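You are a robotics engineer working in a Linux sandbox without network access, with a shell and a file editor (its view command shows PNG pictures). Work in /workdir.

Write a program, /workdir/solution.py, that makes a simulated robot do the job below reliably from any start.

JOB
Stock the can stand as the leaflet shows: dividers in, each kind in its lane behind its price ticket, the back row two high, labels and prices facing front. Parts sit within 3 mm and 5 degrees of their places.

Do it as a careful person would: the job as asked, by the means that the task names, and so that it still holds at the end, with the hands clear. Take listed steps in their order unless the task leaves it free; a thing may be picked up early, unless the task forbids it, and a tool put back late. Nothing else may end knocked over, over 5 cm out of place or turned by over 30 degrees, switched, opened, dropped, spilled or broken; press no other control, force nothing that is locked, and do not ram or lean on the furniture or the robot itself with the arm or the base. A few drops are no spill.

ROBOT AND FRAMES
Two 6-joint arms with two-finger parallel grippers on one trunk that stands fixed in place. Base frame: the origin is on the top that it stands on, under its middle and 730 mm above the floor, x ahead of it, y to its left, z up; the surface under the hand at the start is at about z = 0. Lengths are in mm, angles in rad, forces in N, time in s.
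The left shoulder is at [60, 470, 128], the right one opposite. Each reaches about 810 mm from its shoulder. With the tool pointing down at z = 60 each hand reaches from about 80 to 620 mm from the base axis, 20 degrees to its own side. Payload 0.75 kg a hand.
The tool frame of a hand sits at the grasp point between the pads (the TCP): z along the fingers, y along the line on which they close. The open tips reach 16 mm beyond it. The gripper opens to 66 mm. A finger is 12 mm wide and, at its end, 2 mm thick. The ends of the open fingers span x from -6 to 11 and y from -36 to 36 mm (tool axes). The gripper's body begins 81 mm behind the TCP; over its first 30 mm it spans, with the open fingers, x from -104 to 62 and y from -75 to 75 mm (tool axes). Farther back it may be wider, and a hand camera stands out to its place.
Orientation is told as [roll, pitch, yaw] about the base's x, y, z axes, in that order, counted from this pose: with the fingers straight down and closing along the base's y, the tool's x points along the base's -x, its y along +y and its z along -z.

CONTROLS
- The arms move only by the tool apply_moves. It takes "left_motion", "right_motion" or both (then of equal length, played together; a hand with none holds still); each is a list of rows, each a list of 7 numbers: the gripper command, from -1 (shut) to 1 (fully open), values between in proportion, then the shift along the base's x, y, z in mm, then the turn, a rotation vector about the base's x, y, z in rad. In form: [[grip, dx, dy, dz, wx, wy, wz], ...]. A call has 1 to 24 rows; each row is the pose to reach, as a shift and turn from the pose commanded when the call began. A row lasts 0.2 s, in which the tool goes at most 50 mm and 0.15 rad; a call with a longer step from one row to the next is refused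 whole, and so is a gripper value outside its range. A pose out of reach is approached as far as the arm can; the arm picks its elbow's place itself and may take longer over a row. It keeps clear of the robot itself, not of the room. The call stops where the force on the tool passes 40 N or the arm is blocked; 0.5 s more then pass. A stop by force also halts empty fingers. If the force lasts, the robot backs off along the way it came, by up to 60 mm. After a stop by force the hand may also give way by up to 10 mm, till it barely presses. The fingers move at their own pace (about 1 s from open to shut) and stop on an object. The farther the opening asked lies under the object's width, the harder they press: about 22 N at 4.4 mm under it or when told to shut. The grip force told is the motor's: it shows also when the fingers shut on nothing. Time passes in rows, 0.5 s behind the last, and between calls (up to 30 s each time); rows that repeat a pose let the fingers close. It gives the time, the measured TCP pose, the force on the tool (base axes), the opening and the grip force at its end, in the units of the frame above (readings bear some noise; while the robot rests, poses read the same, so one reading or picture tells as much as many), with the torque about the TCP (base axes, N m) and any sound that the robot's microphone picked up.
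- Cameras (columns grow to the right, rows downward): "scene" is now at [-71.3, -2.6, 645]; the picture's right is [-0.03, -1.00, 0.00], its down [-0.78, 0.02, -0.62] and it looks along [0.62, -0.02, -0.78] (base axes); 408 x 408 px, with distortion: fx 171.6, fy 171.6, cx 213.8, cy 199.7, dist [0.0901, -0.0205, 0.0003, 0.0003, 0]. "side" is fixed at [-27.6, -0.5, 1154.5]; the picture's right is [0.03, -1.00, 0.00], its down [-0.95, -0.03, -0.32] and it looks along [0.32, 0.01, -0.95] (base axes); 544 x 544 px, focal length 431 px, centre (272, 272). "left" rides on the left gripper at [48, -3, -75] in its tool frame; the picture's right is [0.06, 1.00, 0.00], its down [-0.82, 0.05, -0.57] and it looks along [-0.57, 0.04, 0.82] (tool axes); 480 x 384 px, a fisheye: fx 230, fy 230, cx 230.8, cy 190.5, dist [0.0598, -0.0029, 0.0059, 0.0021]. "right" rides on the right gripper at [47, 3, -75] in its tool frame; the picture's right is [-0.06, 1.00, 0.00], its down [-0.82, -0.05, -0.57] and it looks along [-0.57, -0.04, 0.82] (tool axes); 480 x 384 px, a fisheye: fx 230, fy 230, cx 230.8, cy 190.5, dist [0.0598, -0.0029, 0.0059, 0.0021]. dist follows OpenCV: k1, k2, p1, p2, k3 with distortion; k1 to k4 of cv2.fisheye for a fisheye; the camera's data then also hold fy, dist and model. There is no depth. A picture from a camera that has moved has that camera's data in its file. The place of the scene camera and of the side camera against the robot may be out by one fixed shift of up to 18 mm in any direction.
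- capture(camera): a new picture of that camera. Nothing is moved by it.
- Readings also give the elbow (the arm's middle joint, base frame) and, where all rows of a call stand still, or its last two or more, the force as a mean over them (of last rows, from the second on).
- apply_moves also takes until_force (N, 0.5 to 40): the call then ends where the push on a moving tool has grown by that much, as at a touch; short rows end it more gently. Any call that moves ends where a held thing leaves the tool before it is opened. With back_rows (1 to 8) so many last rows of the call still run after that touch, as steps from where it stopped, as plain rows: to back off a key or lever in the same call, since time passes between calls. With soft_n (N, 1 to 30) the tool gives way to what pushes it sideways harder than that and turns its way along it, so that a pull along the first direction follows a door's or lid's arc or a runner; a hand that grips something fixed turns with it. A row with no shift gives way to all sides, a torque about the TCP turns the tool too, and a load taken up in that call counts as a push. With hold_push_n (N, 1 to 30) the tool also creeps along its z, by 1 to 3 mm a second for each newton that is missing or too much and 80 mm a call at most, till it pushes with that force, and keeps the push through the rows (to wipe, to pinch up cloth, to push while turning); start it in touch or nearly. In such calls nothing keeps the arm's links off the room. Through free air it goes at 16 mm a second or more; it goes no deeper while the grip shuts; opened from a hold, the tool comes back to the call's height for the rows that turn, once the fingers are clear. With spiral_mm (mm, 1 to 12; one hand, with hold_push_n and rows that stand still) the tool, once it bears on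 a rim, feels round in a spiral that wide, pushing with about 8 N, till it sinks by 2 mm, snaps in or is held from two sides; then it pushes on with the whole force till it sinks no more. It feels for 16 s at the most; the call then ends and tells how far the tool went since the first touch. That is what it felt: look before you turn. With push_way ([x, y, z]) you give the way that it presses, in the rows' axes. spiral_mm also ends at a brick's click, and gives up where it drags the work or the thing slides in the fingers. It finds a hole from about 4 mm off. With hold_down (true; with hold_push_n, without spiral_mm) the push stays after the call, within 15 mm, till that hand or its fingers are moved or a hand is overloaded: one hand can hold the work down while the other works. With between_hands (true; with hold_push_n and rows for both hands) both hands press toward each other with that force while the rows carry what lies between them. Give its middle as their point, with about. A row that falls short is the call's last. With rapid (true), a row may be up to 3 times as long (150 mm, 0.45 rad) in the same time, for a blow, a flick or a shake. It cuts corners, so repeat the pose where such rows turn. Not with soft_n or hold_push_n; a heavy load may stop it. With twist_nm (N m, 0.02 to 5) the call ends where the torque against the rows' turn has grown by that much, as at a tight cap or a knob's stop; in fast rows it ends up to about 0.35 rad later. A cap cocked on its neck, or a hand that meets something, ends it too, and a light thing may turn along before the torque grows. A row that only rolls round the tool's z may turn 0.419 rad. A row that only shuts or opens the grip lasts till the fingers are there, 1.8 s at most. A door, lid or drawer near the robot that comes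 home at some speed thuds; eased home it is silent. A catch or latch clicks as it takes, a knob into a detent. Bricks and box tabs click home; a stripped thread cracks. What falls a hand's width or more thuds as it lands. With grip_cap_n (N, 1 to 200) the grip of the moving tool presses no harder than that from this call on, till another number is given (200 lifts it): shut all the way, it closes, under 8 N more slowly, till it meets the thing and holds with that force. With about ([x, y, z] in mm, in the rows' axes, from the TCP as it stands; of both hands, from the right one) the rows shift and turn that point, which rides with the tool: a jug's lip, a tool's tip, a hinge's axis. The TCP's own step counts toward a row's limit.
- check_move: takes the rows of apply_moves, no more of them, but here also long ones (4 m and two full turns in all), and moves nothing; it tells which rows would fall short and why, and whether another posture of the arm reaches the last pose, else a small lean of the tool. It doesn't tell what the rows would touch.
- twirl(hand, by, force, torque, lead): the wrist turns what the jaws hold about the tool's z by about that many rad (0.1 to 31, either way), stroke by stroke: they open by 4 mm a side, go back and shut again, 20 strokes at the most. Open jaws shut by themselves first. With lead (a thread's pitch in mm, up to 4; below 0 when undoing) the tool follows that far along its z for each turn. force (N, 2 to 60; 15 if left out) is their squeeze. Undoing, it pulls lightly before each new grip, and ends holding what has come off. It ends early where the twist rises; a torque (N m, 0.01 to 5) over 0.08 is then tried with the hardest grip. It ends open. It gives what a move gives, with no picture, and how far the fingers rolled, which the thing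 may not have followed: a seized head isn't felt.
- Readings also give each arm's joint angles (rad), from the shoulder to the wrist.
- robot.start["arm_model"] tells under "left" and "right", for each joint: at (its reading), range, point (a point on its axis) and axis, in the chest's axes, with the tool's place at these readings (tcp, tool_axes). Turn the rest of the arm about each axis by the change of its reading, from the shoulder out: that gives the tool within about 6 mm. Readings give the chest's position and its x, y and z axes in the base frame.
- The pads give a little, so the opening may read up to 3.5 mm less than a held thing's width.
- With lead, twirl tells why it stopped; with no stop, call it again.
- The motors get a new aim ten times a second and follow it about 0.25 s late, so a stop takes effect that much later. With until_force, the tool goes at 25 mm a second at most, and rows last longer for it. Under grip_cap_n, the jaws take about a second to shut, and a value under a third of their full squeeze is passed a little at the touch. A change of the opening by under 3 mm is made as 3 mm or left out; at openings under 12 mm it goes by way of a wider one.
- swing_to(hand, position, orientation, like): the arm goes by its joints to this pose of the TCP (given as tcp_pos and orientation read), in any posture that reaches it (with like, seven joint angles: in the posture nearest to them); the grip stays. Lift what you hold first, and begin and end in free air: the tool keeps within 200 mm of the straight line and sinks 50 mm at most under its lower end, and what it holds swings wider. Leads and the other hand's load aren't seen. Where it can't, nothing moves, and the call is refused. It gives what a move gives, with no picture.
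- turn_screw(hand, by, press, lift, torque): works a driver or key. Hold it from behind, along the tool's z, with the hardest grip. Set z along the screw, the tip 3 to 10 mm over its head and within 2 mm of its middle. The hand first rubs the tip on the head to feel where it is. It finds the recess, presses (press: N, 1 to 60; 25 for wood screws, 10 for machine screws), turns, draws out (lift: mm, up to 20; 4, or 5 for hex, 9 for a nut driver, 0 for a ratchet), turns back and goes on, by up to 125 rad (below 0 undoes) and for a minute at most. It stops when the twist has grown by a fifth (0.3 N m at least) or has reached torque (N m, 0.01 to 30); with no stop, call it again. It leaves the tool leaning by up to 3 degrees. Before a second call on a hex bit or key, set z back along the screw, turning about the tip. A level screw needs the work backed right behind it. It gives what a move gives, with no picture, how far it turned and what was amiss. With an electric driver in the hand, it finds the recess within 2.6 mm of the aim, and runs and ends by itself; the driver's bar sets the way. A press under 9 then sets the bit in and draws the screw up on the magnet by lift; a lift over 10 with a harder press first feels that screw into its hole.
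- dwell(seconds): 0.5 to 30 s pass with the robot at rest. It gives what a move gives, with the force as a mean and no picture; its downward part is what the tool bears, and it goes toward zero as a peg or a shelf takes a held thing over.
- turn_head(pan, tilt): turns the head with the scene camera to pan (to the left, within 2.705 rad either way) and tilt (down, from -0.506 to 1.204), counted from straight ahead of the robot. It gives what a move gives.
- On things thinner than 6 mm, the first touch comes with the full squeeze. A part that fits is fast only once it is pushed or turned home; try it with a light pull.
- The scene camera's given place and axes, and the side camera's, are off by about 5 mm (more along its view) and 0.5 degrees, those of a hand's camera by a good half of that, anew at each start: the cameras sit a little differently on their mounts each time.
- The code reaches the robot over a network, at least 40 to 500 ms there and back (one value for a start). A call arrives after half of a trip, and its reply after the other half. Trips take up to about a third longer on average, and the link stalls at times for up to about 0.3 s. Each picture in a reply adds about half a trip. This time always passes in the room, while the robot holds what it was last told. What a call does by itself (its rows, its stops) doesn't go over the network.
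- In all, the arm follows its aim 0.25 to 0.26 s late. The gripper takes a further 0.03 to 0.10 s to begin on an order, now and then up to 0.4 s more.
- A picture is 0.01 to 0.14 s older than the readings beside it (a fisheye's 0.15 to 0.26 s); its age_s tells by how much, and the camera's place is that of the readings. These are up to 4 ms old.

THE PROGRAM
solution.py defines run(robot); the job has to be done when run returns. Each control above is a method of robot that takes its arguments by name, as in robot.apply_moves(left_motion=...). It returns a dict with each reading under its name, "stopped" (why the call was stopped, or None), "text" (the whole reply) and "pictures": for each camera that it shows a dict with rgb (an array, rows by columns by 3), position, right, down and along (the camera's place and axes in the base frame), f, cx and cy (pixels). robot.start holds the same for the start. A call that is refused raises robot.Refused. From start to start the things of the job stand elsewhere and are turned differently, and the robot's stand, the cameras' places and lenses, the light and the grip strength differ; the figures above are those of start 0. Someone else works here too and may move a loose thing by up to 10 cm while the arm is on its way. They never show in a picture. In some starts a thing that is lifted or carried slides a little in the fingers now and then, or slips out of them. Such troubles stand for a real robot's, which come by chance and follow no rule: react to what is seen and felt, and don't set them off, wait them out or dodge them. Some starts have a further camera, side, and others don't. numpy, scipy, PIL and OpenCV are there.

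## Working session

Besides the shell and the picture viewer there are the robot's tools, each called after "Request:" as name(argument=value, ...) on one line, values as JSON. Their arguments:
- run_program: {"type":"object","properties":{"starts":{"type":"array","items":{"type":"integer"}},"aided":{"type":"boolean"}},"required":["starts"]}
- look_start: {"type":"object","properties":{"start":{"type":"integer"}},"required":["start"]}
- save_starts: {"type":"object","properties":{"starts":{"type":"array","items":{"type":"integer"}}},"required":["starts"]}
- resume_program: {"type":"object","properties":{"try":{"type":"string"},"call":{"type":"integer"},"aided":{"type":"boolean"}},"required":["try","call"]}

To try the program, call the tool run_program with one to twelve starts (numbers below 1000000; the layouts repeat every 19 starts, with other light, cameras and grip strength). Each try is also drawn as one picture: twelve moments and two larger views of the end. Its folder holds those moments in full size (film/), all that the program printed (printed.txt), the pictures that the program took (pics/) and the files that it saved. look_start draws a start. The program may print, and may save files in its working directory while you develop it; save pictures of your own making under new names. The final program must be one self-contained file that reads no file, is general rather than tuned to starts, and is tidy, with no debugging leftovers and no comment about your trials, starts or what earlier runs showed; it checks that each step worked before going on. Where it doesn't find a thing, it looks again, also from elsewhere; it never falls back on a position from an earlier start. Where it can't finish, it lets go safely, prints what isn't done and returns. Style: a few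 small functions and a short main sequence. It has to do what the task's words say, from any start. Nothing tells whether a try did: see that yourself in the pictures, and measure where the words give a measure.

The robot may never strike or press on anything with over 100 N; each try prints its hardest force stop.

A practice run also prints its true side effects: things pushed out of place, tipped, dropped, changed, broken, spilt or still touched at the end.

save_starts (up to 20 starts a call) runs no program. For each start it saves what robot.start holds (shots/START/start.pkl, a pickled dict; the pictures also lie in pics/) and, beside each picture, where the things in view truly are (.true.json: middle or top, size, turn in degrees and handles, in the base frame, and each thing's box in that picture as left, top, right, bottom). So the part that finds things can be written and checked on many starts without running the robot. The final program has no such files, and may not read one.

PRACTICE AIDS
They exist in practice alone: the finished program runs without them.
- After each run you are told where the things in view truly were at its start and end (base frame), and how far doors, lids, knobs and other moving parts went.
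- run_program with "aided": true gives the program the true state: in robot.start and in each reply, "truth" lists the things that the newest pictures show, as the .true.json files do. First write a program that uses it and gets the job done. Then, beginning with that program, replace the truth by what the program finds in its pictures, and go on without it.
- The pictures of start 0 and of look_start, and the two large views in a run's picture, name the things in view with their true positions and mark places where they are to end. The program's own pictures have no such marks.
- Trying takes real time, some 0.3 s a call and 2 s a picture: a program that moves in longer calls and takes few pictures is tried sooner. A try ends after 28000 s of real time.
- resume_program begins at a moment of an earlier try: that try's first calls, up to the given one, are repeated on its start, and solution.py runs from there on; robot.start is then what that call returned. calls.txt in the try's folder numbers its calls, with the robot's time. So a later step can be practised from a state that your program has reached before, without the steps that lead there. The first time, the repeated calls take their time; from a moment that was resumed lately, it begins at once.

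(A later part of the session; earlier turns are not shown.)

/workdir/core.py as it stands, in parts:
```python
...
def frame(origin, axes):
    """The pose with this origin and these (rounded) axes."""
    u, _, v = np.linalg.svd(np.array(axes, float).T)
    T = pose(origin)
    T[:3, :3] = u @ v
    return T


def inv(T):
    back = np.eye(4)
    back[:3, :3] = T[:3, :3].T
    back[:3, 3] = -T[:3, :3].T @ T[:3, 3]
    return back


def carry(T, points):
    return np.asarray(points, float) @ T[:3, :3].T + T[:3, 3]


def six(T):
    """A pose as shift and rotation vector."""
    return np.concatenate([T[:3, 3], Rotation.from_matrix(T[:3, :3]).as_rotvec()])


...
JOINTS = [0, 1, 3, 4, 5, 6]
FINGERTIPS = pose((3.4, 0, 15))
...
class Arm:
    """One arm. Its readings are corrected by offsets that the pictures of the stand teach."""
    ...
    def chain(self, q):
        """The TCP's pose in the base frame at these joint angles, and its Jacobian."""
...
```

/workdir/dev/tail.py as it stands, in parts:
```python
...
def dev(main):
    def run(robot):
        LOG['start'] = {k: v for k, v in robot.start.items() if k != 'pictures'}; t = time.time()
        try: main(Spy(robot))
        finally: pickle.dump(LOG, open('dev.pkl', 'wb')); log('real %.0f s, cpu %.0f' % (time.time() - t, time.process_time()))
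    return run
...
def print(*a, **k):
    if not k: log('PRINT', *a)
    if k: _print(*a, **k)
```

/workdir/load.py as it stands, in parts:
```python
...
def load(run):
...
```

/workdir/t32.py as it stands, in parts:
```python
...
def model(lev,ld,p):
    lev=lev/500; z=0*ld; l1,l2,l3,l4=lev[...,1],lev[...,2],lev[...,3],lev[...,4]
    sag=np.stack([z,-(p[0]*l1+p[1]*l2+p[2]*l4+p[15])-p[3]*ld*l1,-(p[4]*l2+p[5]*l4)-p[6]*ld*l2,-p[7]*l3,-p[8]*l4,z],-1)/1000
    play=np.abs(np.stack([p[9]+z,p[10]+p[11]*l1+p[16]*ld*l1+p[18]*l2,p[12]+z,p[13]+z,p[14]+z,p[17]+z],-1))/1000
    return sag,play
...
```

```bash
cd /workdir && cat src/80_job.py dev/m2.py dev/tail.py build.sh
```

```text
# ---------------------------------------------------------------- the job

def layout():
    """Shape, colour and place of each part, step by step as on the leaflet; inner lanes come before outer ones."""
    lanes = ("yellow", PITCH / 2), ("red", -PITCH / 2), ("green", -1.5 * PITCH), ("blue", 1.5 * PITCH)
    front, back = (LIP_BACK + RAIL_FRONT) / 2, (RAIL_BACK + WALL_FRONT) / 2
    places = [(DIVIDER, "white", flat((LIP_BACK + WALL_FRONT) / 2, y, 8)) for y in (-PITCH, 0, PITCH)]
    places += [(TICKET, colour, flat(TICKET_SLOT, y, 13.3)) for colour, y in sorted(lanes, key=lambda lane: -lane[1])]
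    for x, z in (back, BACK_FLOOR), (front, FRONT_FLOOR), (back, BACK_FLOOR + CAN_HEIGHT - CAN_FOOT):
        places += [(CAN, colour, flat(x, y, z)) for colour, y in lanes]
    return places


def is_at(T, place, within):
    """Whether a part at T sits in a place; a can that is nested on another one is centred by that."""
    miss = gap(T, place)
    return apart(T, place) < within + 3 * stacked(place) and miss[2] > -within - 0.5 and np.linalg.norm(miss[3:]) < 1.6 * within * DEG


def occupants(scene, place):
    return [part for part in scene.resting() if np.linalg.norm((part.pose - place)[:3, 3]) < 20]


def open_places(scene):
    return [entry for entry in layout() if not any(part.placed for part in occupants(scene, entry[2]))]


def fill(scene, shape, colour, place):
    """Brings a part to its place, by way of a stopover where that is needed, and sees that it sits there."""
    parts = [part for part in occupants(scene, place) or scene.resting()
             if (part.shape, part.colour, part.placed) == (shape, colour, False)]
    if not parts:
        raise Trouble(f"no {colour} {shape.name} was found")
    for _ in range(6):
        part, arm, grasp, target = plan(scene, parts, place)
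        known = part.pose
        inspect(scene, arm, part, grasp)
        if not is_at(part.pose, place, 2.0) and abs(wrap(yaw_of(part.pose) - yaw_of(known))) < 8 * DEG:
            take(scene, arm, part, grasp)
            put(scene, arm, target)
            inspect(scene, arm, part, grasp)
            parts = [part]
        part.placed = is_at(part.pose, place, 2.0)
        if part.placed:
            return
    raise Trouble(f"the {part} is not in its place")


def review(scene):
    """Looks at the stand from its front; a part that is no longer in its place has to be put there again."""
    views = []
    for arm, y in itertools.product(scene.arms, (130, 40)):
        arm.set_grip(OPEN)
        travel(scene, arm, hand_pose((-60, arm.side * y, 200), -arm.side * 25 * DEG, 25 * DEG))
        views.append(scene.look(arm))
    scene.reviewed = views


def withdraw(scene):
    """Frees both hands after a mishap, standing what they still hold on the table, and takes them up."""
    for arm in scene.arms:
        if arm.held:
            lift_clear(scene, arm)
            spots = [flat(-100, arm.side * y, 0, yaw_of(arm.tips @ arm.hold)) for y in (80, 0, 160, -80)]
            put(scene, arm, (vacant(scene, arm.held, spots, 85) or spots)[0])
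        elif not arm.parked:
            arm.set_grip(max(arm.grip, min(OPEN, arm.opening + 10)))
            arm.glide(raised(arm.tips, np.clip(170 - arm.tips[2, 3], 10, 70)), pace=12.0)


def stock(scene):
    """Fills the places in their order; after each mishap it looks over the table anew, from another height."""
    mishaps, height = collections.Counter(), 200
    while places := open_places(scene):
        try:
            if height:
                withdraw(scene)
                survey(scene, height)
                height = None
                continue
            fill(scene, *places[0])
            if len(places) in (5, 1):
                review(scene)
        except Trouble as trouble:
            print(trouble)
            mishaps[len(places)] += 1
            if mishaps[len(places)] > 5:
                return
            height = (200, 170, 220, 150)[mishaps[len(places)] % 4]


def finish(scene):
    """Takes both hands clear of the work and tells what is not done."""
    try:
        if open_places(scene):
            withdraw(scene)
        for arm in scene.arms:
            park(scene, arm)
    except Trouble as trouble:
        print(trouble)
    for shape, colour, place in open_places(scene):
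        print(f"Not done: the {colour} {shape.name} at {place[:3, 3].round()} mm in the stand")


def run(robot):
    scene = Scene(robot)
    try:
        find_stand(scene)
        for arm in scene.arms:
            calibrate_arm(scene, arm)
        stock(scene)
    except (Trouble, robot.Refused) as trouble:
        print(trouble)
    finish(scene)
_run = run
_Scene_init = Scene.__init__
def _init(self, robot): _Scene_init(self, robot); SC.append(self)
Scene.__init__ = _init
wrapped('fill', before=lambda sc, shape, colour, place: log('=====', colour, shape.name, place[:3, 3]))
wrapped('nest', after=lambda r, sc, arm, t: log('NEST', arm.held, r, d6(gap(t, arm.tips @ arm.hold))))
wrapped('review', before=lambda *a: log('REVIEW')); wrapped('withdraw', before=lambda *a: log('WITHDRAW'))
wrapped('glimpse', after=lambda r, view, part, s: _sight('glimpse', view, part))
def main(robot):
    try: _run(robot)
    finally: LOG['state'] = SC[0].state; LOG['parts'] = [(p.shape.name, p.colour, p.pose, p.placed) for p in SC[0].parts]
run = dev(main)

# ================= dev logging
import pickle, time, sys, os
np.set_printoptions(precision=1, suppress=True, linewidth=170)
LOG = dict(views=[], moves=[]); LF = open('dev.txt', 'w'); CLOCK = [0, 0]
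def log(*a): print(f'[{CLOCK[1]} {CLOCK[0]:.0f}s]', *a, file=LF, flush=True)
def d6(v): return np.r_[v[:3], np.degrees(v[3:])]
class Spy:
    def __init__(s, r): s.r = r; s.start = r.start; s.Refused = r.Refused; s.truth = r.start.get('truth')
    def __getattr__(s, n):
        def f(**k):
            r = getattr(s.r, n)(**k); CLOCK[1] += 1; CLOCK[0] = r.get('clock', CLOCK[0]); s.truth = r.get('truth', s.truth)
            if n == 'capture':
                p = r['pictures'][k['camera']]; LOG['views'].append(dict(pic={a: b for a, b in p.items() if a != 'rgb'}, cam=k['camera'], truth=r.get('truth'), call=CLOCK[1], fits=[]))
            else:
                s.last = r
                if r.get('stopped') or any(w in r['text'] for w in ('sound', 'short', 'heard', 'left the')): log('TEXT', [l for l in r['text'].split('\n') if not l.startswith(('left_', 'right_', 'chest', 'head', 'clock')) and 'allow a turn' not in l])
            return r
        return f
_look, _locate, _command, _capture = Scene.look, locate, Arm.command, Scene.capture
def shape_name(s): return {id(STAND): 'STAND', id(CAN): 'CAN', id(DIVIDER): 'DIVIDER', id(TICKET): 'TICKET'}.get(id(s), 'FINGERS')
def capture(self, camera):
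    v = _capture(self, camera); v.rec = LOG['views'][-1]; v.rec['pose'] = v.pose
    v.rec['around'] = [(shape_name(s), P, g, getattr(k, 'colour', None)) for k, s, P, g in v.around]
    return v
def look(self, arm, *a, **k):
    before = arm.tips; v = _look(self, arm, *a, **k)
    v.rec.update(pose=v.pose, mount=arm.mount, opening=arm.opening, state=self.state.copy(), q=arm.q, held=arm.held and (shape_name(arm.held.shape), arm.hold, arm.held.colour))
    log('look', arm.name, 'sure' if v.sure else 'UNSURE', 'sup %.2f amt %.0f' % (v.fit.support, v.fit.amount), 'bias', d6(six(arm.bias)), 'jump', d6(gap(before, arm.tips)))
    return v
def locate(view, shape, prior, spread, *a, **k):
    f = _locate(view, shape, prior, spread, *a, **k)
    if hasattr(view, 'rec'): view.rec['fits'].append(dict(shape=shape_name(shape), cam=view.pose, prior=prior, spread=spread, pose=f.pose, support=f.support, amount=f.amount))
    return f
def command(self, aims, *a, **k):
    q0, lag0 = self.q, self.aim - self.q
    try: _command(self, aims, *a, **k)
    finally: LOG['moves'].append(dict(arm=self.name, q0=q0, lag0=lag0, aims=aims, q=self.q, held=self.held is not None, call=CLOCK[1], opening=self.opening, force=self.robot.last[self.name + '_contact_force']))
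_glide = Arm.glide
def glide(self, *goals, **k):
    _glide(self, *goals, **k); log('  glide', self.name, goals[-1][:3, 3], 'miss', d6(gap(goals[-1], self.tips)), 'op %.1f' % self.opening, 'F', self.robot.last[self.name + '_contact_force'])
Scene.look, Scene.capture, Arm.command, Arm.glide = look, capture, command, glide
def dev(main):
    def run(robot):
        LOG['start'] = {k: v for k, v in robot.start.items() if k != 'pictures'}; t = time.time()
        try: main(Spy(robot))
        finally: pickle.dump(LOG, open('dev.pkl', 'wb')); log('real %.0f s, cpu %.0f' % (time.time() - t, time.process_time()))
    return run
def truth_near(scene, part):
    base = flat(*scene.state[:2], 0, scene.state[2]); c = carry(part.pose, (0, 0, {CAN: 44, DIVIDER: 45, TICKET: 20}[part.shape]))
    ts = [(np.linalg.norm(carry(base, t['centre']) - c), i, t) for i, t in enumerate(scene.robot.truth or [])]
    if not ts or min(ts)[0] > 30: return ''
    t = min(ts)[2]; return 'TRUE %s yaw %d tilt %d z %s' % (np.array(t['centre']), t['yaw'] + 90, t['tilt'], t['foot_top_z'][0])
def wrapped(name, after=None, before=None):
    f = globals()[name]
    def g(*a, **k):
        if before: before(*a, **k)
        r = f(*a, **k)
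        if after: after(r, *a, **k)
        return r
    globals()[name] = g
SC = []
wrapped('plan', after=lambda r, sc, *a: log('PLAN', r[0], r[1].name, 'head %.0f tilt %.0f' % (heading_of(r[2]) / DEG, np.arccos(-r[2][2, 2]) / DEG), 'from', d6(six(r[0].pose))[[0, 1, 2, 5]], 'to', d6(six(r[3]))[[0, 1, 2, 5]]))
_relocate = relocate
def relocate(view, *a):
    f = _relocate(view, *a); fs = view.rec['fits']
    if fs[-1]['pose'] is not f.pose: fs[-2:] = fs[-1], fs[-2]
    elif len(fs) > 1 and fs[-2]['prior'] is fs[-1]['prior']: log(' WIDE fit wins over %.2f' % fs[-2]['support'])
    return f
_sight0 = sight
def sight(sc, view, part, *a):
    ok = False
    try: _sight0(sc, view, part, *a); ok = True
    finally: _sight(ok, view, part)
def _sight(r, view, part, *a):
    f = view.rec['fits'][-1]; log(' sight', part, r, 'sup %.2f amt %.0f' % (f['support'], f['amount']), 'tint', tint_counts(view, part.shape, part.colour, f['pose'], part), 'pose', d6(six(f['pose'])), 'step', d6(gap(f['prior'], f['pose'])), truth_near(SC[0], part))
def _hold(r, sc, arm):
    f = LOG['views'][-1]['fits'][-1]
    log(' hold', 'sup %.2f amt %.0f op %.1f' % (f['support'], f['amount'], arm.opening), 'step', d6(gap(inv(arm.tips) @ f['prior'], inv(arm.tips) @ f['pose'])), 'pose', d6(six(arm.tips @ arm.hold)), truth_near(sc, Part(arm.held.shape, '', arm.tips @ arm.hold)))
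wrapped('check_hold', after=_hold); wrapped('watch', after=_hold, before=lambda *a: log('WATCH'))
wrapped('label_turn', after=lambda r, *a, **k: log(' label %.0f match %.2f' % (r / DEG, label_turn.match)))
wrapped('survey', after=lambda r, sc, *a: [log(' found', p, '%.2f' % p.score, d6(six(p.pose))[[0, 1, 2, 5]]) for p in sc.parts if not p.placed])
for n in 'take', 'put', 'let_go': wrapped(n, before=lambda *a, n=n: log(n.upper()))
def spy_move(name):
    f = getattr(Arm, name)
    def g(self, *a, **k):
        P = self.hold if self.held else np.eye(4); b = self.tips @ P; f(self, *a, **k)
        log('  ' + name, np.round(np.r_[a[0], np.abs(a[1]).max(), a[2]] if name == 'feel' else a[0], 1), 'did', d6(gap(b, self.tips @ P)), 'at', d6(six(self.tips @ P))[:6 if self.held else 3], 'Fz', self.robot.last[self.name + '_contact_force'][2])
    setattr(Arm, name, g)
for n in 'nudge', 'dip', 'feel': spy_move(n)
wrapped('enter_slot', after=lambda r, sc, arm, *a: log('ENTER', arm.held, r))
wrapped('work_down', after=lambda r, arm, *a: log('WORK', r))
_print = print
def print(*a, **k):
    if not k: log('PRINT', *a)
    if k: _print(*a, **k)
#!/bin/bash
# build.sh [dev main files]: no argument = final program
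cd /workdir; cat src/*.py > core.py
if [ $# = 0 ]; then cp core.py solution.py; else cat core.py dev/tail.py "$@" > solution.py; fi
python3 -c "import ast;ast.parse(open('/workdir/solution.py').read())" && python3 -c "import core"
```

```bash
cd /workdir && cat lg sm; ./sm 027 2>&1 | tail -40 | cut -c1-200; grep -n -E "=====|PLAN|PRINT|sight" runs/027_start15/dev.txt | grep -v -E "divider|ticket" | cut -c1-210 | sed -n 1,200p | tail -62
```

```text
#!/bin/bash
# lg run from to [exclude regex] [width]
awk -F'[][ ]' -v a=$2 -v b=$3 '$2>=a && $2<=b' runs/$1/dev.txt | grep -Ev "${4:-look}" | sed -E 's/ +/ /g; s/\[ /[/g; s/ [0-9]+s\]/]/' | cut -c1-${5:-150}
#!/bin/bash
# sm RUN : one-line-per-event summary
for d in runs/$1_*; do echo "## $d $(tail -1 $d/dev.txt)"; grep -E "PRINT|=====|TEXT|NEST" $d/dev.txt | awk '/=====/{cur=$4" "$5" "$6$7$8$9$10; sub(/\[/,"",cur); split($0,a,"[][]"); n=split(a[4],b," "); cur=$4" "$5"@"int(b[1])","int(b[3]); next} /NEST/{if($6=="True")next} {sub(/ [0-9]+s\]/,"]"); print "  " substr($0,1,'${2:-110}') " <" cur ">"}'; done
  [564] PRINT no green can was found <green can@131,52>
  [599] PRINT no green can was found <green can@131,52>
  [684] PRINT no yellow can was found <yellow can@51,17>
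  [767] PRINT no green can was found <green can@51,17>
  [801] PRINT no green can was found <green can@51,17>
  [836] PRINT no green can was found <green can@51,17>
  [871] PRINT no green can was found <green can@51,17>
  [906] PRINT no green can was found <green can@51,17>
  [941] PRINT no green can was found <green can@51,17>
  [943] PRINT Not done: the green can at [  51. -102.   17.] mm in the stand <green can@51,17>
  [943] PRINT Not done: the blue can at [ 51. 102.  17.] mm in the stand <green can@51,17>
  [943] PRINT Not done: the yellow can at [131.  34. 137.] mm in the stand <green can@51,17>
  [943] PRINT Not done: the red can at [131. -34. 137.] mm in the stand <green can@51,17>
  [943] PRINT Not done: the green can at [ 131. -102.  137.] mm in the stand <green can@51,17>
  [943] PRINT Not done: the blue can at [131. 102. 137.] mm in the stand <green can@51,17>
## runs/027_start14 [1185 2162s] real 2222 s, cpu 129
  [553] PRINT the lower yellow can has shifted <yellow can@131,136>
  [769] PRINT the red can is not where it was <red can@131,136>
  [991] PRINT the lower blue can has shifted <blue can@131,136>
  [1079] PRINT the lower blue can has shifted <blue can@131,136>
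## runs/027_start15 [1685 3073s] real 2970 s, cpu 173
  [548] PRINT the lower yellow can has shifted <yellow can@131,136>
  [746] PRINT the yellow can is not in its place <yellow can@131,52>
  [921] PRINT the yellow can is not in its place <yellow can@131,52>
  [1110] PRINT the yellow can is not in its place <yellow can@131,52>
  [1294] PRINT the yellow can is not in its place <yellow can@131,52>
  [1450] PRINT the left hand does not get to where it is sent <yellow can@131,52>
  [1492] PRINT the yellow can is not in its place <yellow can@131,52>
  [1683] PRINT the yellow can is not in its place <yellow can@131,52>
  [1685] PRINT Not done: the yellow can at [131.  34.  53.] mm in the stand <yellow can@131,52>
  [1685] PRINT Not done: the yellow can at [131.  34. 137.] mm in the stand <yellow can@131,52>
  [1685] PRINT Not done: the red can at [131. -34. 137.] mm in the stand <yellow can@131,52>
  [1685] PRINT Not done: the green can at [ 131. -102.  137.] mm in the stand <yellow can@131,52>
  [1685] PRINT Not done: the blue can at [131. 102. 137.] mm in the stand <yellow can@131,52>
## runs/027_start16 [810 1561s] real 1714 s, cpu 104
## runs/027_start17 [743 1415s] real 1612 s, cpu 126
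  [142] PRINT no white divider was found <white divider@91,8>
## runs/027_start18 [742 1483s] real 1675 s, cpu 141
  [146] PRINT no hand can bring a white divider to its place <white divider@91,8>
## runs/027_start9 [733 1421s] real 1574 s, cpu 96
1623:[1193 2242s]  sight yellow can True sup 0.77 amt 66 tint [35 38] pose [133.7  31.4  52.9  -0.    0.   -0.1] step [ 2.4 -2.2  0.  -0.   0.   0. ] TRUE [429.   3.  97.] yaw -1 tilt 0 z 53.0
1625:[1193 2242s] PLAN yellow can left head -75 tilt 28 from [133.7  31.4  52.9  -0.1] to [131.4  34.1  52.9   0. ]
1628:[1195 2244s]  sight yellow can True sup 0.78 amt 67 tint [35 38] pose [133.7  31.5  53.   -0.    0.   -0.1] step [-0.   0.2  0.1 -0.   0.  -0. ] TRUE [429.   3.  97.] yaw -1 tilt 0 z 53.0
1633:[1197 2247s]  sight yellow can True sup 0.69 amt 105 tint [43 48] pose [133.3  32.4  53.3  -0.   -0.   -0.1] step [-0.4  0.8  0.3 -0.  -0.  -0. ] TRUE [429.   3.  97.] yaw -1 tilt 0 z 53.0
1658:[1219 2284s]  sight yellow can True sup 0.74 amt 67 tint [36 38] pose [134.1  31.9  53.   -0.    0.    0.1] step [ 2.6 -2.2  0.1 -0.   0.  -0. ] TRUE [429.   4.  97.] yaw 0 tilt 0 z 53.0
1660:[1219 2284s] PLAN yellow can left head -75 tilt 28 from [134.1  31.9  53.    0.1] to [131.4  34.1  52.9   0. ]
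1663:[1221 2287s]  sight yellow can True sup 0.77 amt 67 tint [34 37] pose [134.1  32.1  53.   -0.    0.    0.1] step [-0.1  0.2  0.1 -0.   0.  -0. ] TRUE [429.   4.  97.] yaw 0 tilt 0 z 53.0
1668:[1223 2290s]  sight yellow can True sup 0.66 amt 103 tint [44 48] pose [133.6  32.8  53.2  -0.   -0.    0.1] step [-0.4  0.7  0.2 -0.  -0.  -0. ] TRUE [429.   4.  97.] yaw 0 tilt 0 z 53.0
1692:[1244 2326s]  sight yellow can True sup 0.74 amt 67 tint [36 36] pose [134.9  30.3  53.   -0.    0.   -0.4] step [ 2.3 -1.8  0.1 -0.   0.  -0. ] TRUE [430.   2.  97.] yaw -1 tilt 0 z 53.0
1694:[1244 2326s] PLAN yellow can left head -75 tilt 28 from [134.9  30.3  53.   -0.4] to [131.4  34.1  52.9   0. ]
1697:[1246 2328s]  sight yellow can True sup 0.76 amt 68 tint [35 38] pose [134.9  30.6  53.   -0.    0.   -0.4] step [ 0.   0.3  0.1 -0.   0.  -0. ] TRUE [430.   2.  97.] yaw -1 tilt 0 z 53.0
1702:[1248 2331s]  sight yellow can True sup 0.64 amt 107 tint [43 49] pose [134.6  31.2  53.4  -0.   -0.   -0.4] step [-0.4  0.6  0.3 -0.  -0.   0. ] TRUE [430.   2.  97.] yaw -1 tilt 0 z 53.0
1727:[1270 2369s]  sight yellow can True sup 0.75 amt 66 tint [36 37] pose [133.6  32.   52.9  -0.    0.   -0. ] step [ 2.3 -2.1  0.  -0.   0.  -0. ] TRUE [429.   4.  97.] yaw -1 tilt 0 z 53.0
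1729:[1270 2369s] PLAN yellow can left head -75 tilt 28 from [133.6  32.   52.9  -0. ] to [131.4  34.1  52.9   0. ]
1732:[1272 2372s]  sight yellow can True sup 0.73 amt 67 tint [35 38] pose [133.6  32.1  52.9  -0.    0.   -0. ] step [-0.   0.1 -0.  -0.   0.   0. ] TRUE [429.   4.  97.] yaw -1 tilt 0 z 53.0
1737:[1274 2374s]  sight yellow can True sup 0.66 amt 104 tint [43 48] pose [133.3  32.9  53.3  -0.    0.   -0. ] step [-0.3  0.8  0.3 -0.  -0.  -0. ] TRUE [429.   4.  97.] yaw -1 tilt 0 z 53.0
1760:[1294 2409s]  sight yellow can True sup 0.73 amt 67 tint [36 38] pose [135.1  29.   53.   -0.    0.   -0.2] step [ 2.7 -2.3  0.1 -0.   0.  -0. ] TRUE [430.   1.  97.] yaw -1 tilt 0 z 53.0
1762:[1294 2409s] PRINT the yellow can is not in its place
1807:[1328 2461s] ===== yellow can [131.4  34.1  52.9]
1808:[1328 2461s] PLAN yellow can left head -75 tilt 28 from [135.1  29.   53.   -0.2] to [131.4  34.1  52.9   0. ]
1812:[1331 2474s]  sight yellow can True sup 0.75 amt 68 tint [35 38] pose [135.1  29.2  53.1  -0.    0.   -0.2] step [-0.   0.3  0.1 -0.   0.   0. ] TRUE [430.   1.  97.] yaw -1 tilt 0 z 53.0
1817:[1333 2477s]  sight yellow can True sup 0.66 amt 108 tint [45 53] pose [134.7  29.8  53.4  -0.   -0.   -0.2] step [-0.4  0.6  0.3 -0.  -0.  -0. ] TRUE [430.   1.  97.] yaw -1 tilt 0 z 53.0
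1842:[1355 2515s]  sight yellow can True sup 0.75 amt 66 tint [35 36] pose [134.6  31.6  53.   -0.    0.   -0.1] step [ 2.2 -2.   0.1 -0.   0.  -0. ] TRUE [430.   3.  97.] yaw -1 tilt 0 z 53.0
1844:[1355 2515s] PLAN yellow can left head -75 tilt 28 from [134.6  31.6  53.   -0.1] to [131.4  34.1  52.9   0. ]
1847:[1357 2517s]  sight yellow can True sup 0.74 amt 67 tint [34 36] pose [134.4  31.7  53.   -0.    0.   -0.1] step [-0.2  0.2  0.  -0.  -0.  -0. ] TRUE [430.   3.  97.] yaw -1 tilt 0 z 53.0
1852:[1359 2520s]  sight yellow can True sup 0.63 amt 104 tint [43 48] pose [134.1  32.3  53.4  -0.   -0.   -0.1] step [-0.4  0.6  0.3 -0.  -0.  -0. ] TRUE [430.   3.  97.] yaw -1 tilt 0 z 53.0
1877:[1381 2558s]  sight yellow can True sup 0.75 amt 67 tint [33 36] pose [135.9  28.7  53.   -0.    0.    0.2] step [ 2.1 -2.   0.1 -0.   0.  -0. ] TRUE [431.   0.  97.] yaw 0 tilt 0 z 53.0
1879:[1381 2558s] PLAN yellow can left head -75 tilt 28 from [135.9  28.7  53.    0.2] to [131.4  34.1  52.9   0. ]
1882:[1383 2560s]  sight yellow can True sup 0.77 amt 68 tint [37 41] pose [136.   29.   53.1  -0.    0.    0.2] step [ 0.   0.3  0.1 -0.   0.  -0. ] TRUE [431.   0.  97.] yaw 0 tilt 0 z 53.0
1887:[1385 2563s]  sight yellow can True sup 0.65 amt 109 tint [45 52] pose [135.6  29.3  53.4  -0.   -0.    0.2] step [-0.4  0.3  0.3 -0.  -0.  -0. ] TRUE [431.   0.  97.] yaw 0 tilt 0 z 53.0
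1911:[1406 2600s]  sight yellow can True sup 0.75 amt 67 tint [34 36] pose [135.7  30.   53.   -0.    0.    0. ] step [ 2.2 -1.8  0.1 -0.   0.  -0. ] TRUE [431.   2.  97.] yaw -1 tilt 0 z 53.0
1913:[1406 2600s] PLAN yellow can left head -75 tilt 28 from [135.7  30.   53.    0. ] to [131.4  34.1  52.9   0. ]
1916:[1408 2602s]  sight yellow can True sup 0.75 amt 68 tint [34 37] pose [135.7  30.1  53.1  -0.    0.    0. ] step [ 0.1  0.2  0.1 -0.   0.  -0. ] TRUE [431.   2.  97.] yaw -1 tilt 0 z 53.0
1921:[1410 2605s]  sight yellow can True sup 0.67 amt 108 tint [45 50] pose [135.3  30.7  53.4  -0.   -0.    0. ] step [-0.4  0.5  0.3 -0.  -0.  -0. ] TRUE [431.   2.  97.] yaw -1 tilt 0 z 53.0
1945:[1431 2642s]  sight yellow can True sup 0.74 amt 67 tint [35 37] pose [134.9  30.9  53.   -0.    0.   -0.2] step [ 2.5 -2.5  0.1 -0.   0.  -0. ] TRUE [430.   3.  97.] yaw -1 tilt 0 z 53.0
1947:[1431 2642s] PLAN yellow can left head -75 tilt 28 from [134.9  30.9  53.   -0.2] to [131.4  34.1  52.9   0. ]
1950:[1433 2644s]  sight yellow can True sup 0.73 amt 67 tint [33 36] pose [134.7  31.2  53.   -0.    0.   -0.2] step [-0.1  0.3  0.1 -0.   0.  -0. ] TRUE [430.   3.  97.] yaw -1 tilt 0 z 53.0
1955:[1435 2647s]  sight yellow can True sup 0.69 amt 105 tint [42 49] pose [134.4  31.9  53.3  -0.   -0.   -0.2] step [-0.3  0.7  0.3 -0.  -0.   0. ] TRUE [430.   3.  97.] yaw -1 tilt 0 z 53.0
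1974:[1450 2676s] PRINT the left hand does not get to where it is sent
1996:[1470 2710s]  sight yellow can True sup 0.79 amt 66 tint [30 31] pose [134.9  35.8  52.9  -0.    0.    0.1] step [ 2.9  2.8  0.  -0.   0.  -0. ] TRUE [430.   8.  97.] yaw 2 tilt 0 z 53.0
1998:[1470 2710s] PLAN yellow can left head -75 tilt 28 from [134.9  35.8  52.9   0.1] to [131.4  34.1  52.9   0. ]
2001:[1472 2713s]  sight yellow can True sup 0.77 amt 65 tint [32 33] pose [135.1  36.   53.   -0.    0.    0.1] step [ 0.1  0.1  0.1 -0.  -0.  -0. ] TRUE [430.   8.  97.] yaw 2 tilt 0 z 53.0
2006:[1474 2716s]  sight yellow can True sup 0.70 amt 99 tint [31 35] pose [134.7  37.   53.3  -0.   -0.    0.1] step [-0.4  1.   0.2 -0.  -0.   0. ] TRUE [430.   8.  97.] yaw 2 tilt 0 z 53.0
2027:[1492 2746s]  sight yellow can True sup 0.72 amt 66 tint [35 37] pose [134.6  31.5  52.9  -0.    0.   -0.1] step [ 2.5 -2.3  0.  -0.   0.   0. ] TRUE [430.   3.  97.] yaw 0 tilt 0 z 53.0
2029:[1492 2746s] PRINT the yellow can is not in its place
2074:[1526 2798s] ===== yellow can [131.4  34.1  52.9]
2075:[1526 2798s] PLAN yellow can left head -75 tilt 28 from [134.6  31.5  52.9  -0.1] to [131.4  34.1  52.9   0. ]
2079:[1529 2812s]  sight yellow can True sup 0.73 amt 68 tint [34 36] pose [134.6  31.8  53.   -0.    0.   -0.1] step [ 0.   0.3  0.  -0.   0.   0. ] TRUE [430.   3.  97.] yaw 0 tilt 0 z 53.0
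2084:[1531 2814s]  sight yellow can True sup 0.68 amt 104 tint [41 48] pose [134.2  32.4  53.3  -0.    0.   -0.1] step [-0.5  0.6  0.3 -0.  -0.  -0. ] TRUE [430.   3.  97.] yaw 0 tilt 0 z 53.0
2113:[1557 2859s]  sight yellow can True sup 0.73 amt 67 tint [35 37] pose [135.1  30.2  53.   -0.    0.    0.1] step [ 2.5 -2.1  0.1 -0.   0.  -0. ] TRUE [430.   2.  97.] yaw 0 tilt 0 z 53.0
2115:[1557 2859s] PLAN yellow can left head -75 tilt 28 from [135.1  30.2  53.    0.1] to [131.4  34.1  52.9   0. ]
2118:[1559 2862s]  sight yellow can True sup 0.75 amt 68 tint [34 36] pose [135.1  30.5  53.   -0.    0.    0.1] step [-0.   0.3  0.1 -0.  -0.  -0. ] TRUE [430.   2.  97.] yaw 0 tilt 0 z 53.0
2123:[1561 2864s]  sight yellow can True sup 0.65 amt 108 tint [44 50] pose [134.7  31.2  53.4  -0.   -0.    0.1] step [-0.4  0.6  0.3 -0.  -0.  -0. ] TRUE [430.   2.  97.] yaw 0 tilt 0 z 53.0
2146:[1581 2898s]  sight yellow can True sup 0.76 amt 67 tint [35 39] pose [135.   29.1  52.9  -0.    0.   -0.4] step [ 2.5 -2.   0.  -0.   0.  -0. ] TRUE [430.   1.  97.] yaw -1 tilt 0 z 53.0
2148:[1581 2898s] PLAN yellow can left head -75 tilt 28 from [135.   29.1  52.9  -0.4] to [131.4  34.1  52.9   0. ]
2151:[1583 2901s]  sight yellow can True sup 0.76 amt 68 tint [37 41] pose [135.   29.3  53.   -0.    0.   -0.4] step [ 0.   0.2  0.1 -0.   0.  -0. ] TRUE [430.   1.  97.] yaw -1 tilt 0 z 53.0
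2156:[1585 2904s]  sight yellow can True sup 0.68 amt 108 tint [46 51] pose [134.6  30.   53.4  -0.   -0.   -0.4] step [-0.5  0.7  0.4 -0.  -0.  -0. ] TRUE [430.   1.  97.] yaw -1 tilt 0 z 53.0
2181:[1607 2941s]  sight yellow can True sup 0.76 amt 67 tint [32 36] pose [135.7  30.7  53.   -0.    0.   -0. ] step [ 2.3 -1.9  0.1 -0.   0.  -0. ] TRUE [431.   2.  97.] yaw 0 tilt 0 z 53.0
2183:[1607 2941s] PLAN yellow can left head -75 tilt 28 from [135.7  30.7  53.   -0. ] to [131.4  34.1  52.9   0. ]
2186:[1609 2944s]  sight yellow can True sup 0.77 amt 67 tint [34 36] pose [135.7  30.9  53.1  -0.    0.   -0. ] step [-0.1  0.2  0.1 -0.  -0.  -0. ] TRUE [431.   2.  97.] yaw 0 tilt 0 z 53.0
2191:[1611 2946s]  sight yellow can True sup 0.66 amt 106 tint [44 49] pose [135.4  31.4  53.3  -0.   -0.   -0. ] step [-0.3  0.4  0.3 -0.  -0.  -0. ] TRUE [431.   2.  97.] yaw 0 tilt 0 z 53.0
2214:[1631 2981s]  sight yellow can True sup 0.75 amt 66 tint [34 36] pose [135.   31.8  53.   -0.    0.    0.3] step [ 2.7 -2.4  0.1 -0.   0.  -0. ] TRUE [430.   4.  97.] yaw 0 tilt 0 z 53.0
```

```bash
cd /workdir && ./lg 027_start15 1196 1220 NOTHING 190
```

```text
[1196] glide left [133.7 31.6 153. ] miss [1.1 -0.4 -0.3 0.1 -0. -0.1] op 66.0 F [0.6, -0.9, 3.1]
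[1197] look left sure sup 0.51 amt 57 bias [-0.1 0.1 -0.6 -0. 0. -0. ] jump [1.4 -0.3 -0.1 -0.2 0. -0. ]
[1197] sight yellow can True sup 0.69 amt 105 tint [43 48] pose [133.3 32.4 53.3 -0. -0. -0.1] step [-0.4 0.8 0.3 -0. -0. -0. ] TRUE [429. 3. 97.] yaw -1 tilt 0 z 53.0
[1199] nudge [-1.3 1.3] did [-1.3 2.5 -3. 0.7 0.5 0.5] at [133.5 33.4 149.8] Fz -2.9
[1200] glide left [133.3 32.4 116.3] miss [-0.1 -0.5 -1.2 -0. 0.2 -0.1] op 62.1 F [-7.9, 9.0, -2.4]
[1202] glide left [133.7 31.4 177.9] miss [-0.1 -0.1 5.8 -0.5 -0.6 -0.2] op 52.4 F [0.0, -0.8, -5.5]
[1203] look left sure sup 0.59 amt 62 bias [-0.3 0. -0.4 0.1 -0. 0. ] jump [1.5 -0.6 -0.3 -0.2 0. -0.1]
[1203] hold sup 0.74 amt 140 op 52.4 step [0. 0.2 -1.7 -0.1 0. 0.1] pose [135.2 31.8 123.3 -0.7 -0.5 -0.4] TRUE [431. 2. 165.] yaw -1 tilt 1 z 121.0
[1203] label 0 match 0.82
[1203] PUT
[1204] glide left [131.9 32.3 183. ] miss [0.7 -0.2 1.1 -0.3 -0.2 0.2] op 52.4 F [10.7, -11.1, 1.3]
[1205] look left sure sup 0.64 amt 57 bias [-0.2 0. -0.4 0. 0. 0. ] jump [1.4 -0.6 -0.3 -0.1 -0. -0. ]
[1205] hold sup 0.73 amt 140 op 52.4 step [0. 0.2 -0. -0.1 0. 0.1] pose [133.8 32.8 123.7 -0.4 -0.2 0.1] TRUE [429. 3. 166.] yaw 0 tilt 0 z 122.0
[1206] glide left [131.9 32.3 167. ] miss [-0.5 -0.2 0.8 -0.1 -0.1 -0.2] op 52.4 F [1.4, -2.2, -5.5]
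[1207] glide left [131.9 32.3 120. ] miss [-0.3 -1.1 -4.4 0.2 0.5 -0.2] op 52.4 F [-4.7, 5.5, -2.4]
[1208] look left UNSURE sup 0.41 amt 28 bias [-0. 0. 0. 0. -0. 0.] jump [1.6 -0.6 -0.7 -0.2 -0.1 -0. ]
[1208] hold sup 0.72 amt 97 op 52.4 step [-0.1 0.2 -0.1 -0.1 -0.1 0.1] pose [132.4 32.4 54.9 -0. 0.3 -0.2] TRUE [429. 3. 98.] yaw -1 tilt 0 z 53.0
[1209] dip -3.6 did [-1.9 0.5 2.4 0.1 0. -0. ] at [130.5 32.9 57.3 0. 0.4 -0.2] Fz -6.5
[1210] nudge [0.8 1. ] did [2.8 0.7 2.2 0. -0.6 0.3] at [133.3 33.6 59.5 0.1 -0.2 0.1] Fz -3.6
[1211] nudge [-1.6 0.4] did [-1. -0.5 0.6 -0.2 0.2 -0.2] at [132.3 33. 60.1 -0.1 -0. -0.1] Fz -3.0
[1212] nudge [-0.7 0.9] did [-0.1 0.7 -0.1 0.1 0.1 0.3] at [132.2 33.7 60. 0. 0. 0.2] Fz -2.0
[1213] dip 9.1 did [-1.5 1.2 -5.6 0.4 0.5 -0.1] at [130.8 34.9 54.4 0.5 0.6 0.1] Fz 3.2
[1214] dip 3.5 did [0.8 -0.9 -0. -0.2 0. -0. ] at [131.5 34. 54.4 0.3 0.6 0.1] Fz 4.3
[1214] LET_GO
[1216] glide left [131.9 32.7 154.9] miss [-1. 1.3 -1.4 0.3 0.3 -0. ] op 62.2 F [5.6, -6.4, 0.4]
[1218] glide left [116. 92. 162.9] miss [0.9 -0.7 0.3 -0.1 0. -0. ] op 66.0 F [8.5, -7.6, 0.9]
[1219] look left sure sup 0.72 amt 105 bias [-0. -0.1 0. 0. 0. -0. ] jump [1.8 -0.4 0.1 -0.1 -0.1 0.2]
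[1219] sight yellow can True sup 0.74 amt 67 tint [36 38] pose [134.1 31.9 53. -0. 0. 0.1] step [2.6 -2.2 0.1 -0. 0. -0. ] TRUE [429. 4. 97.] yaw 0 tilt 0 z 53.0
[1219] label 0 match 0.38
[1219] PLAN yellow can left head -75 tilt 28 from [134.1 31.9 53. 0.1] to [131.4 34.1 52.9 0. ]
[1220] glide left [118.5 89.8 163. ] miss [0.3 0.7 0.6 0.2 0. 0.1] op 66.0 F [0.2, -1.0, 2.7]
```

```bash
cd /workdir && cat load.py | head -50; cat > t73.py <<'E'
import pickle,sys,numpy as np,glob
from core import *
np.set_printoptions(precision=2,suppress=True,linewidth=170)
class R: pass
for d in sorted(glob.glob('runs/027_*')):
    L=pickle.load(open(d+'/dev.pkl','rb'))
    mv={m['call']:m for m in L['moves']}
    for name in 'left','right':
        a=Arm.__new__(Arm); st=L['start']; model=st['arm_model'][name]; chest=frame(st['chest position'],st['chest axes'])
        a.zero=np.array(model['at'])[JOINTS]; a.points=carry(chest,np.array(model['point'])[JOINTS]); ax=np.array(model['axis'])[JOINTS]@chest[:3,:3].T
        a.axes=ax/np.linalg.norm(ax,axis=1,keepdims=True); a.tool=chest@frame(model['tcp'],model['tool_axes'])
        J=[]
        for v in L['views']:
            if v['cam']==name and 'q' in v and v['call']-1 in mv and mv[v['call']-1]['arm']==name:
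                A=a.chain(mv[v['call']-1]['q'])[0]@FINGERTIPS; B=a.chain(v['q'])[0]@FINGERTIPS
                s=six(inv(A)@B); J.append(np.r_[s[:3],s[3:]*1000])
        J=np.array(J); print(d[5:],name,len(J),'mean',J.mean(0),'sd',J.std(0))
E
python3 t73.py
```

```text
import pickle,glob,cv2,numpy as np,os
import core
from core import *
np.set_printoptions(precision=1,suppress=True,linewidth=170)
SH=dict(STAND=STAND,CAN=CAN,DIVIDER=DIVIDER,TICKET=TICKET)
def load(run):
    L=pickle.load(open(run+'/dev.pkl','rb'))
    fs=sorted([f for f in glob.glob(run+'/pics/*.png') if not os.path.basename(f).startswith('000_')],key=lambda f:int(os.path.basename(f).split('_')[0]))
    fs=fs[len(fs)-len(L['views']):]
    for f,v in zip(fs,L['views']):
        assert v['cam'] in f; v['file']=f
    for cam in 'left','right':
        R=[r for r in L['views'] if 'mount' in r and r['cam']==cam]
        if len(R)>2:
            w=colour_cast([view(r) for r in R[:3]])
            for r in R[3:]: r['white']=w
    return L
def view(rec):
    p=dict(rec['pic']); p['rgb']=cv2.imread(rec['file'])[...,::-1].copy()
    v=View(p,rec.get('white',1.0))
    if rec.get('pose') is not None: v.pose=rec['pose']
    v.around=[((k,i),SH[s],P,g) if s!="STAND" else (STAND,STAND,P,g) for i,(s,P,g,k) in enumerate(rec["around"]) if s in SH]
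    if 'mount' in rec:
        v.in_hand=[('arm',finger_shape(rec['opening']),inv(rec['mount']),1.5)]
        if rec.get('held'): v.in_hand.append(('held',SH[rec['held'][0]],inv(rec['mount'])@rec['held'][1],2.0))
    v.rec=rec
    return v
def draw(v,items,scale=2,flip=True,text=None):
    im=cv2.resize(v.rgb[...,::-1],None,fx=scale,fy=scale,interpolation=cv2.INTER_CUBIC)
    for shape,T,col in items:
        s=shape.edges(v.eye(T))[:,0]
        for u in v.pixels(T,s):
            x,y=((u+.5)*scale-.5).round().astype(int)
            if 0<=x<im.shape[1] and 0<=y<im.shape[0]: im[y,x]=col
    if flip and v.fisheye: im=im[::-1,::-1].copy()
    if text: cv2.putText(im,text,(3,14),cv2.FONT_HERSHEY_SIMPLEX,0.5,(0,255,255),1)
    return im
KINDS={'herring can':'blue','pineapple can':'yellow','tomato paste can':'red','baked beans can':'green'}
def truth_parts(truth,base):
    out=[]
    for t in truth:
        n=t['name']; m=np.array(t['centre'],float); yaw=np.radians(t['yaw']+90)
        if n=='divider': s,k,h=DIVIDER,'white',45
        elif 'ticket' in n: s,k,h=TICKET,n.split()[0],20
        else: s,k,h=CAN,KINDS[n],44
        out.append((s,k,base@flat(m[0],m[1],m[2]-h,yaw)))
    return out
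def base_of(state): return flat(state[0],state[1],0,state[2])
RUNS=['runs/007_start1','runs/007_start9']+[f'runs/008_start{s}' for s in (0,4,10,14,5,7)]
def all_truth(L):
027_start10 left 92 mean [ 0.2  -0.07 -0.09 -0.63 -0.36  0.52] sd [0.49 0.26 0.25 0.81 0.56 0.63]
027_start10 right 154 mean [ 0.26 -0.25  0.09 -0.55  0.93 -1.14] sd [0.21 0.3  0.15 0.71 0.98 0.71]
027_start11 left 90 mean [-0.74 -0.51 -0.28 -0.22  0.23  0.31] sd [0.38 0.34 0.31 0.96 1.51 0.75]
027_start11 right 114 mean [-0.1   0.03 -0.31  0.48  0.44 -1.04] sd [0.22 0.18 0.21 1.18 0.87 0.63]
027_start12 left 86 mean [-0.15 -0.44  0.02 -0.43 -0.18  0.38] sd [0.24 0.49 0.24 0.9  0.89 0.63]
027_start12 right 122 mean [-0.2   0.23  0.17 -0.42  0.43 -0.25] sd [0.22 0.18 0.18 0.84 0.66 0.58]
027_start13 left 151 mean [-0.    0.32  0.19 -1.32  0.24 -1.48] sd [0.31 0.3  0.26 0.97 0.94 0.71]
027_start13 right 174 mean [ 0.37 -0.   -0.07 -0.05 -1.13 -1.25] sd [0.22 0.19 0.2  1.13 0.77 0.64]
027_start14 left 150 mean [ 0.31  0.51  0.06  1.41  0.09 -0.57] sd [0.34 0.54 0.3  0.89 0.63 0.61]
027_start14 right 157 mean [ 0.42 -0.25  0.02  0.64 -0.06 -0.46] sd [0.28 0.2  0.2  0.7  0.9  0.6 ]
027_start15 left 327 mean [-0.53  0.97  0.54  0.1  -2.09  0.29] sd [0.36 0.64 0.28 0.81 0.97 0.66]
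027_start15 right 131 mean [ 0.21  0.29  0.01 -0.89 -0.57 -0.54] sd [0.28 0.28 0.18 1.14 0.67 0.64]
027_start16 left 84 mean [-0.28  0.37  0.35  1.15  1.06  0.62] sd [0.25 0.65 0.3  0.72 1.11 0.63]
027_start16 right 112 mean [ 0.61 -0.06 -0.09  0.24 -1.31 -0.95] sd [0.24 0.17 0.19 0.95 0.67 0.63]
027_start17 left 88 mean [-0.17 -0.27 -0.34  0.38 -1.12  0.37] sd [0.25 0.52 0.28 0.78 0.95 0.77]
027_start17 right 105 mean [-0.05 -0.3   0.14 -1.1   1.98 -0.59] sd [0.22 0.18 0.18 1.04 0.84 0.67]
027_start18 left 88 mean [-0.63  0.11  0.1  -0.21 -1.34  0.28] sd [0.56 0.37 0.21 0.8  1.22 0.72]
027_start18 right 113 mean [ 0.04  0.3  -0.35 -0.92 -0.55 -0.18] sd [0.24 0.33 0.19 1.21 0.68 0.72]
027_start9 left 89 mean [-0.23  0.38  0.19  0.39 -0.52 -0.37] sd [0.45 0.46 0.37 0.85 0.77 0.65]
027_start9 right 94 mean [ 0.18  0.25  0.17 -0.61  0.19  1.08] sd [0.2  0.28 0.19 0.71 0.77 0.67]
```

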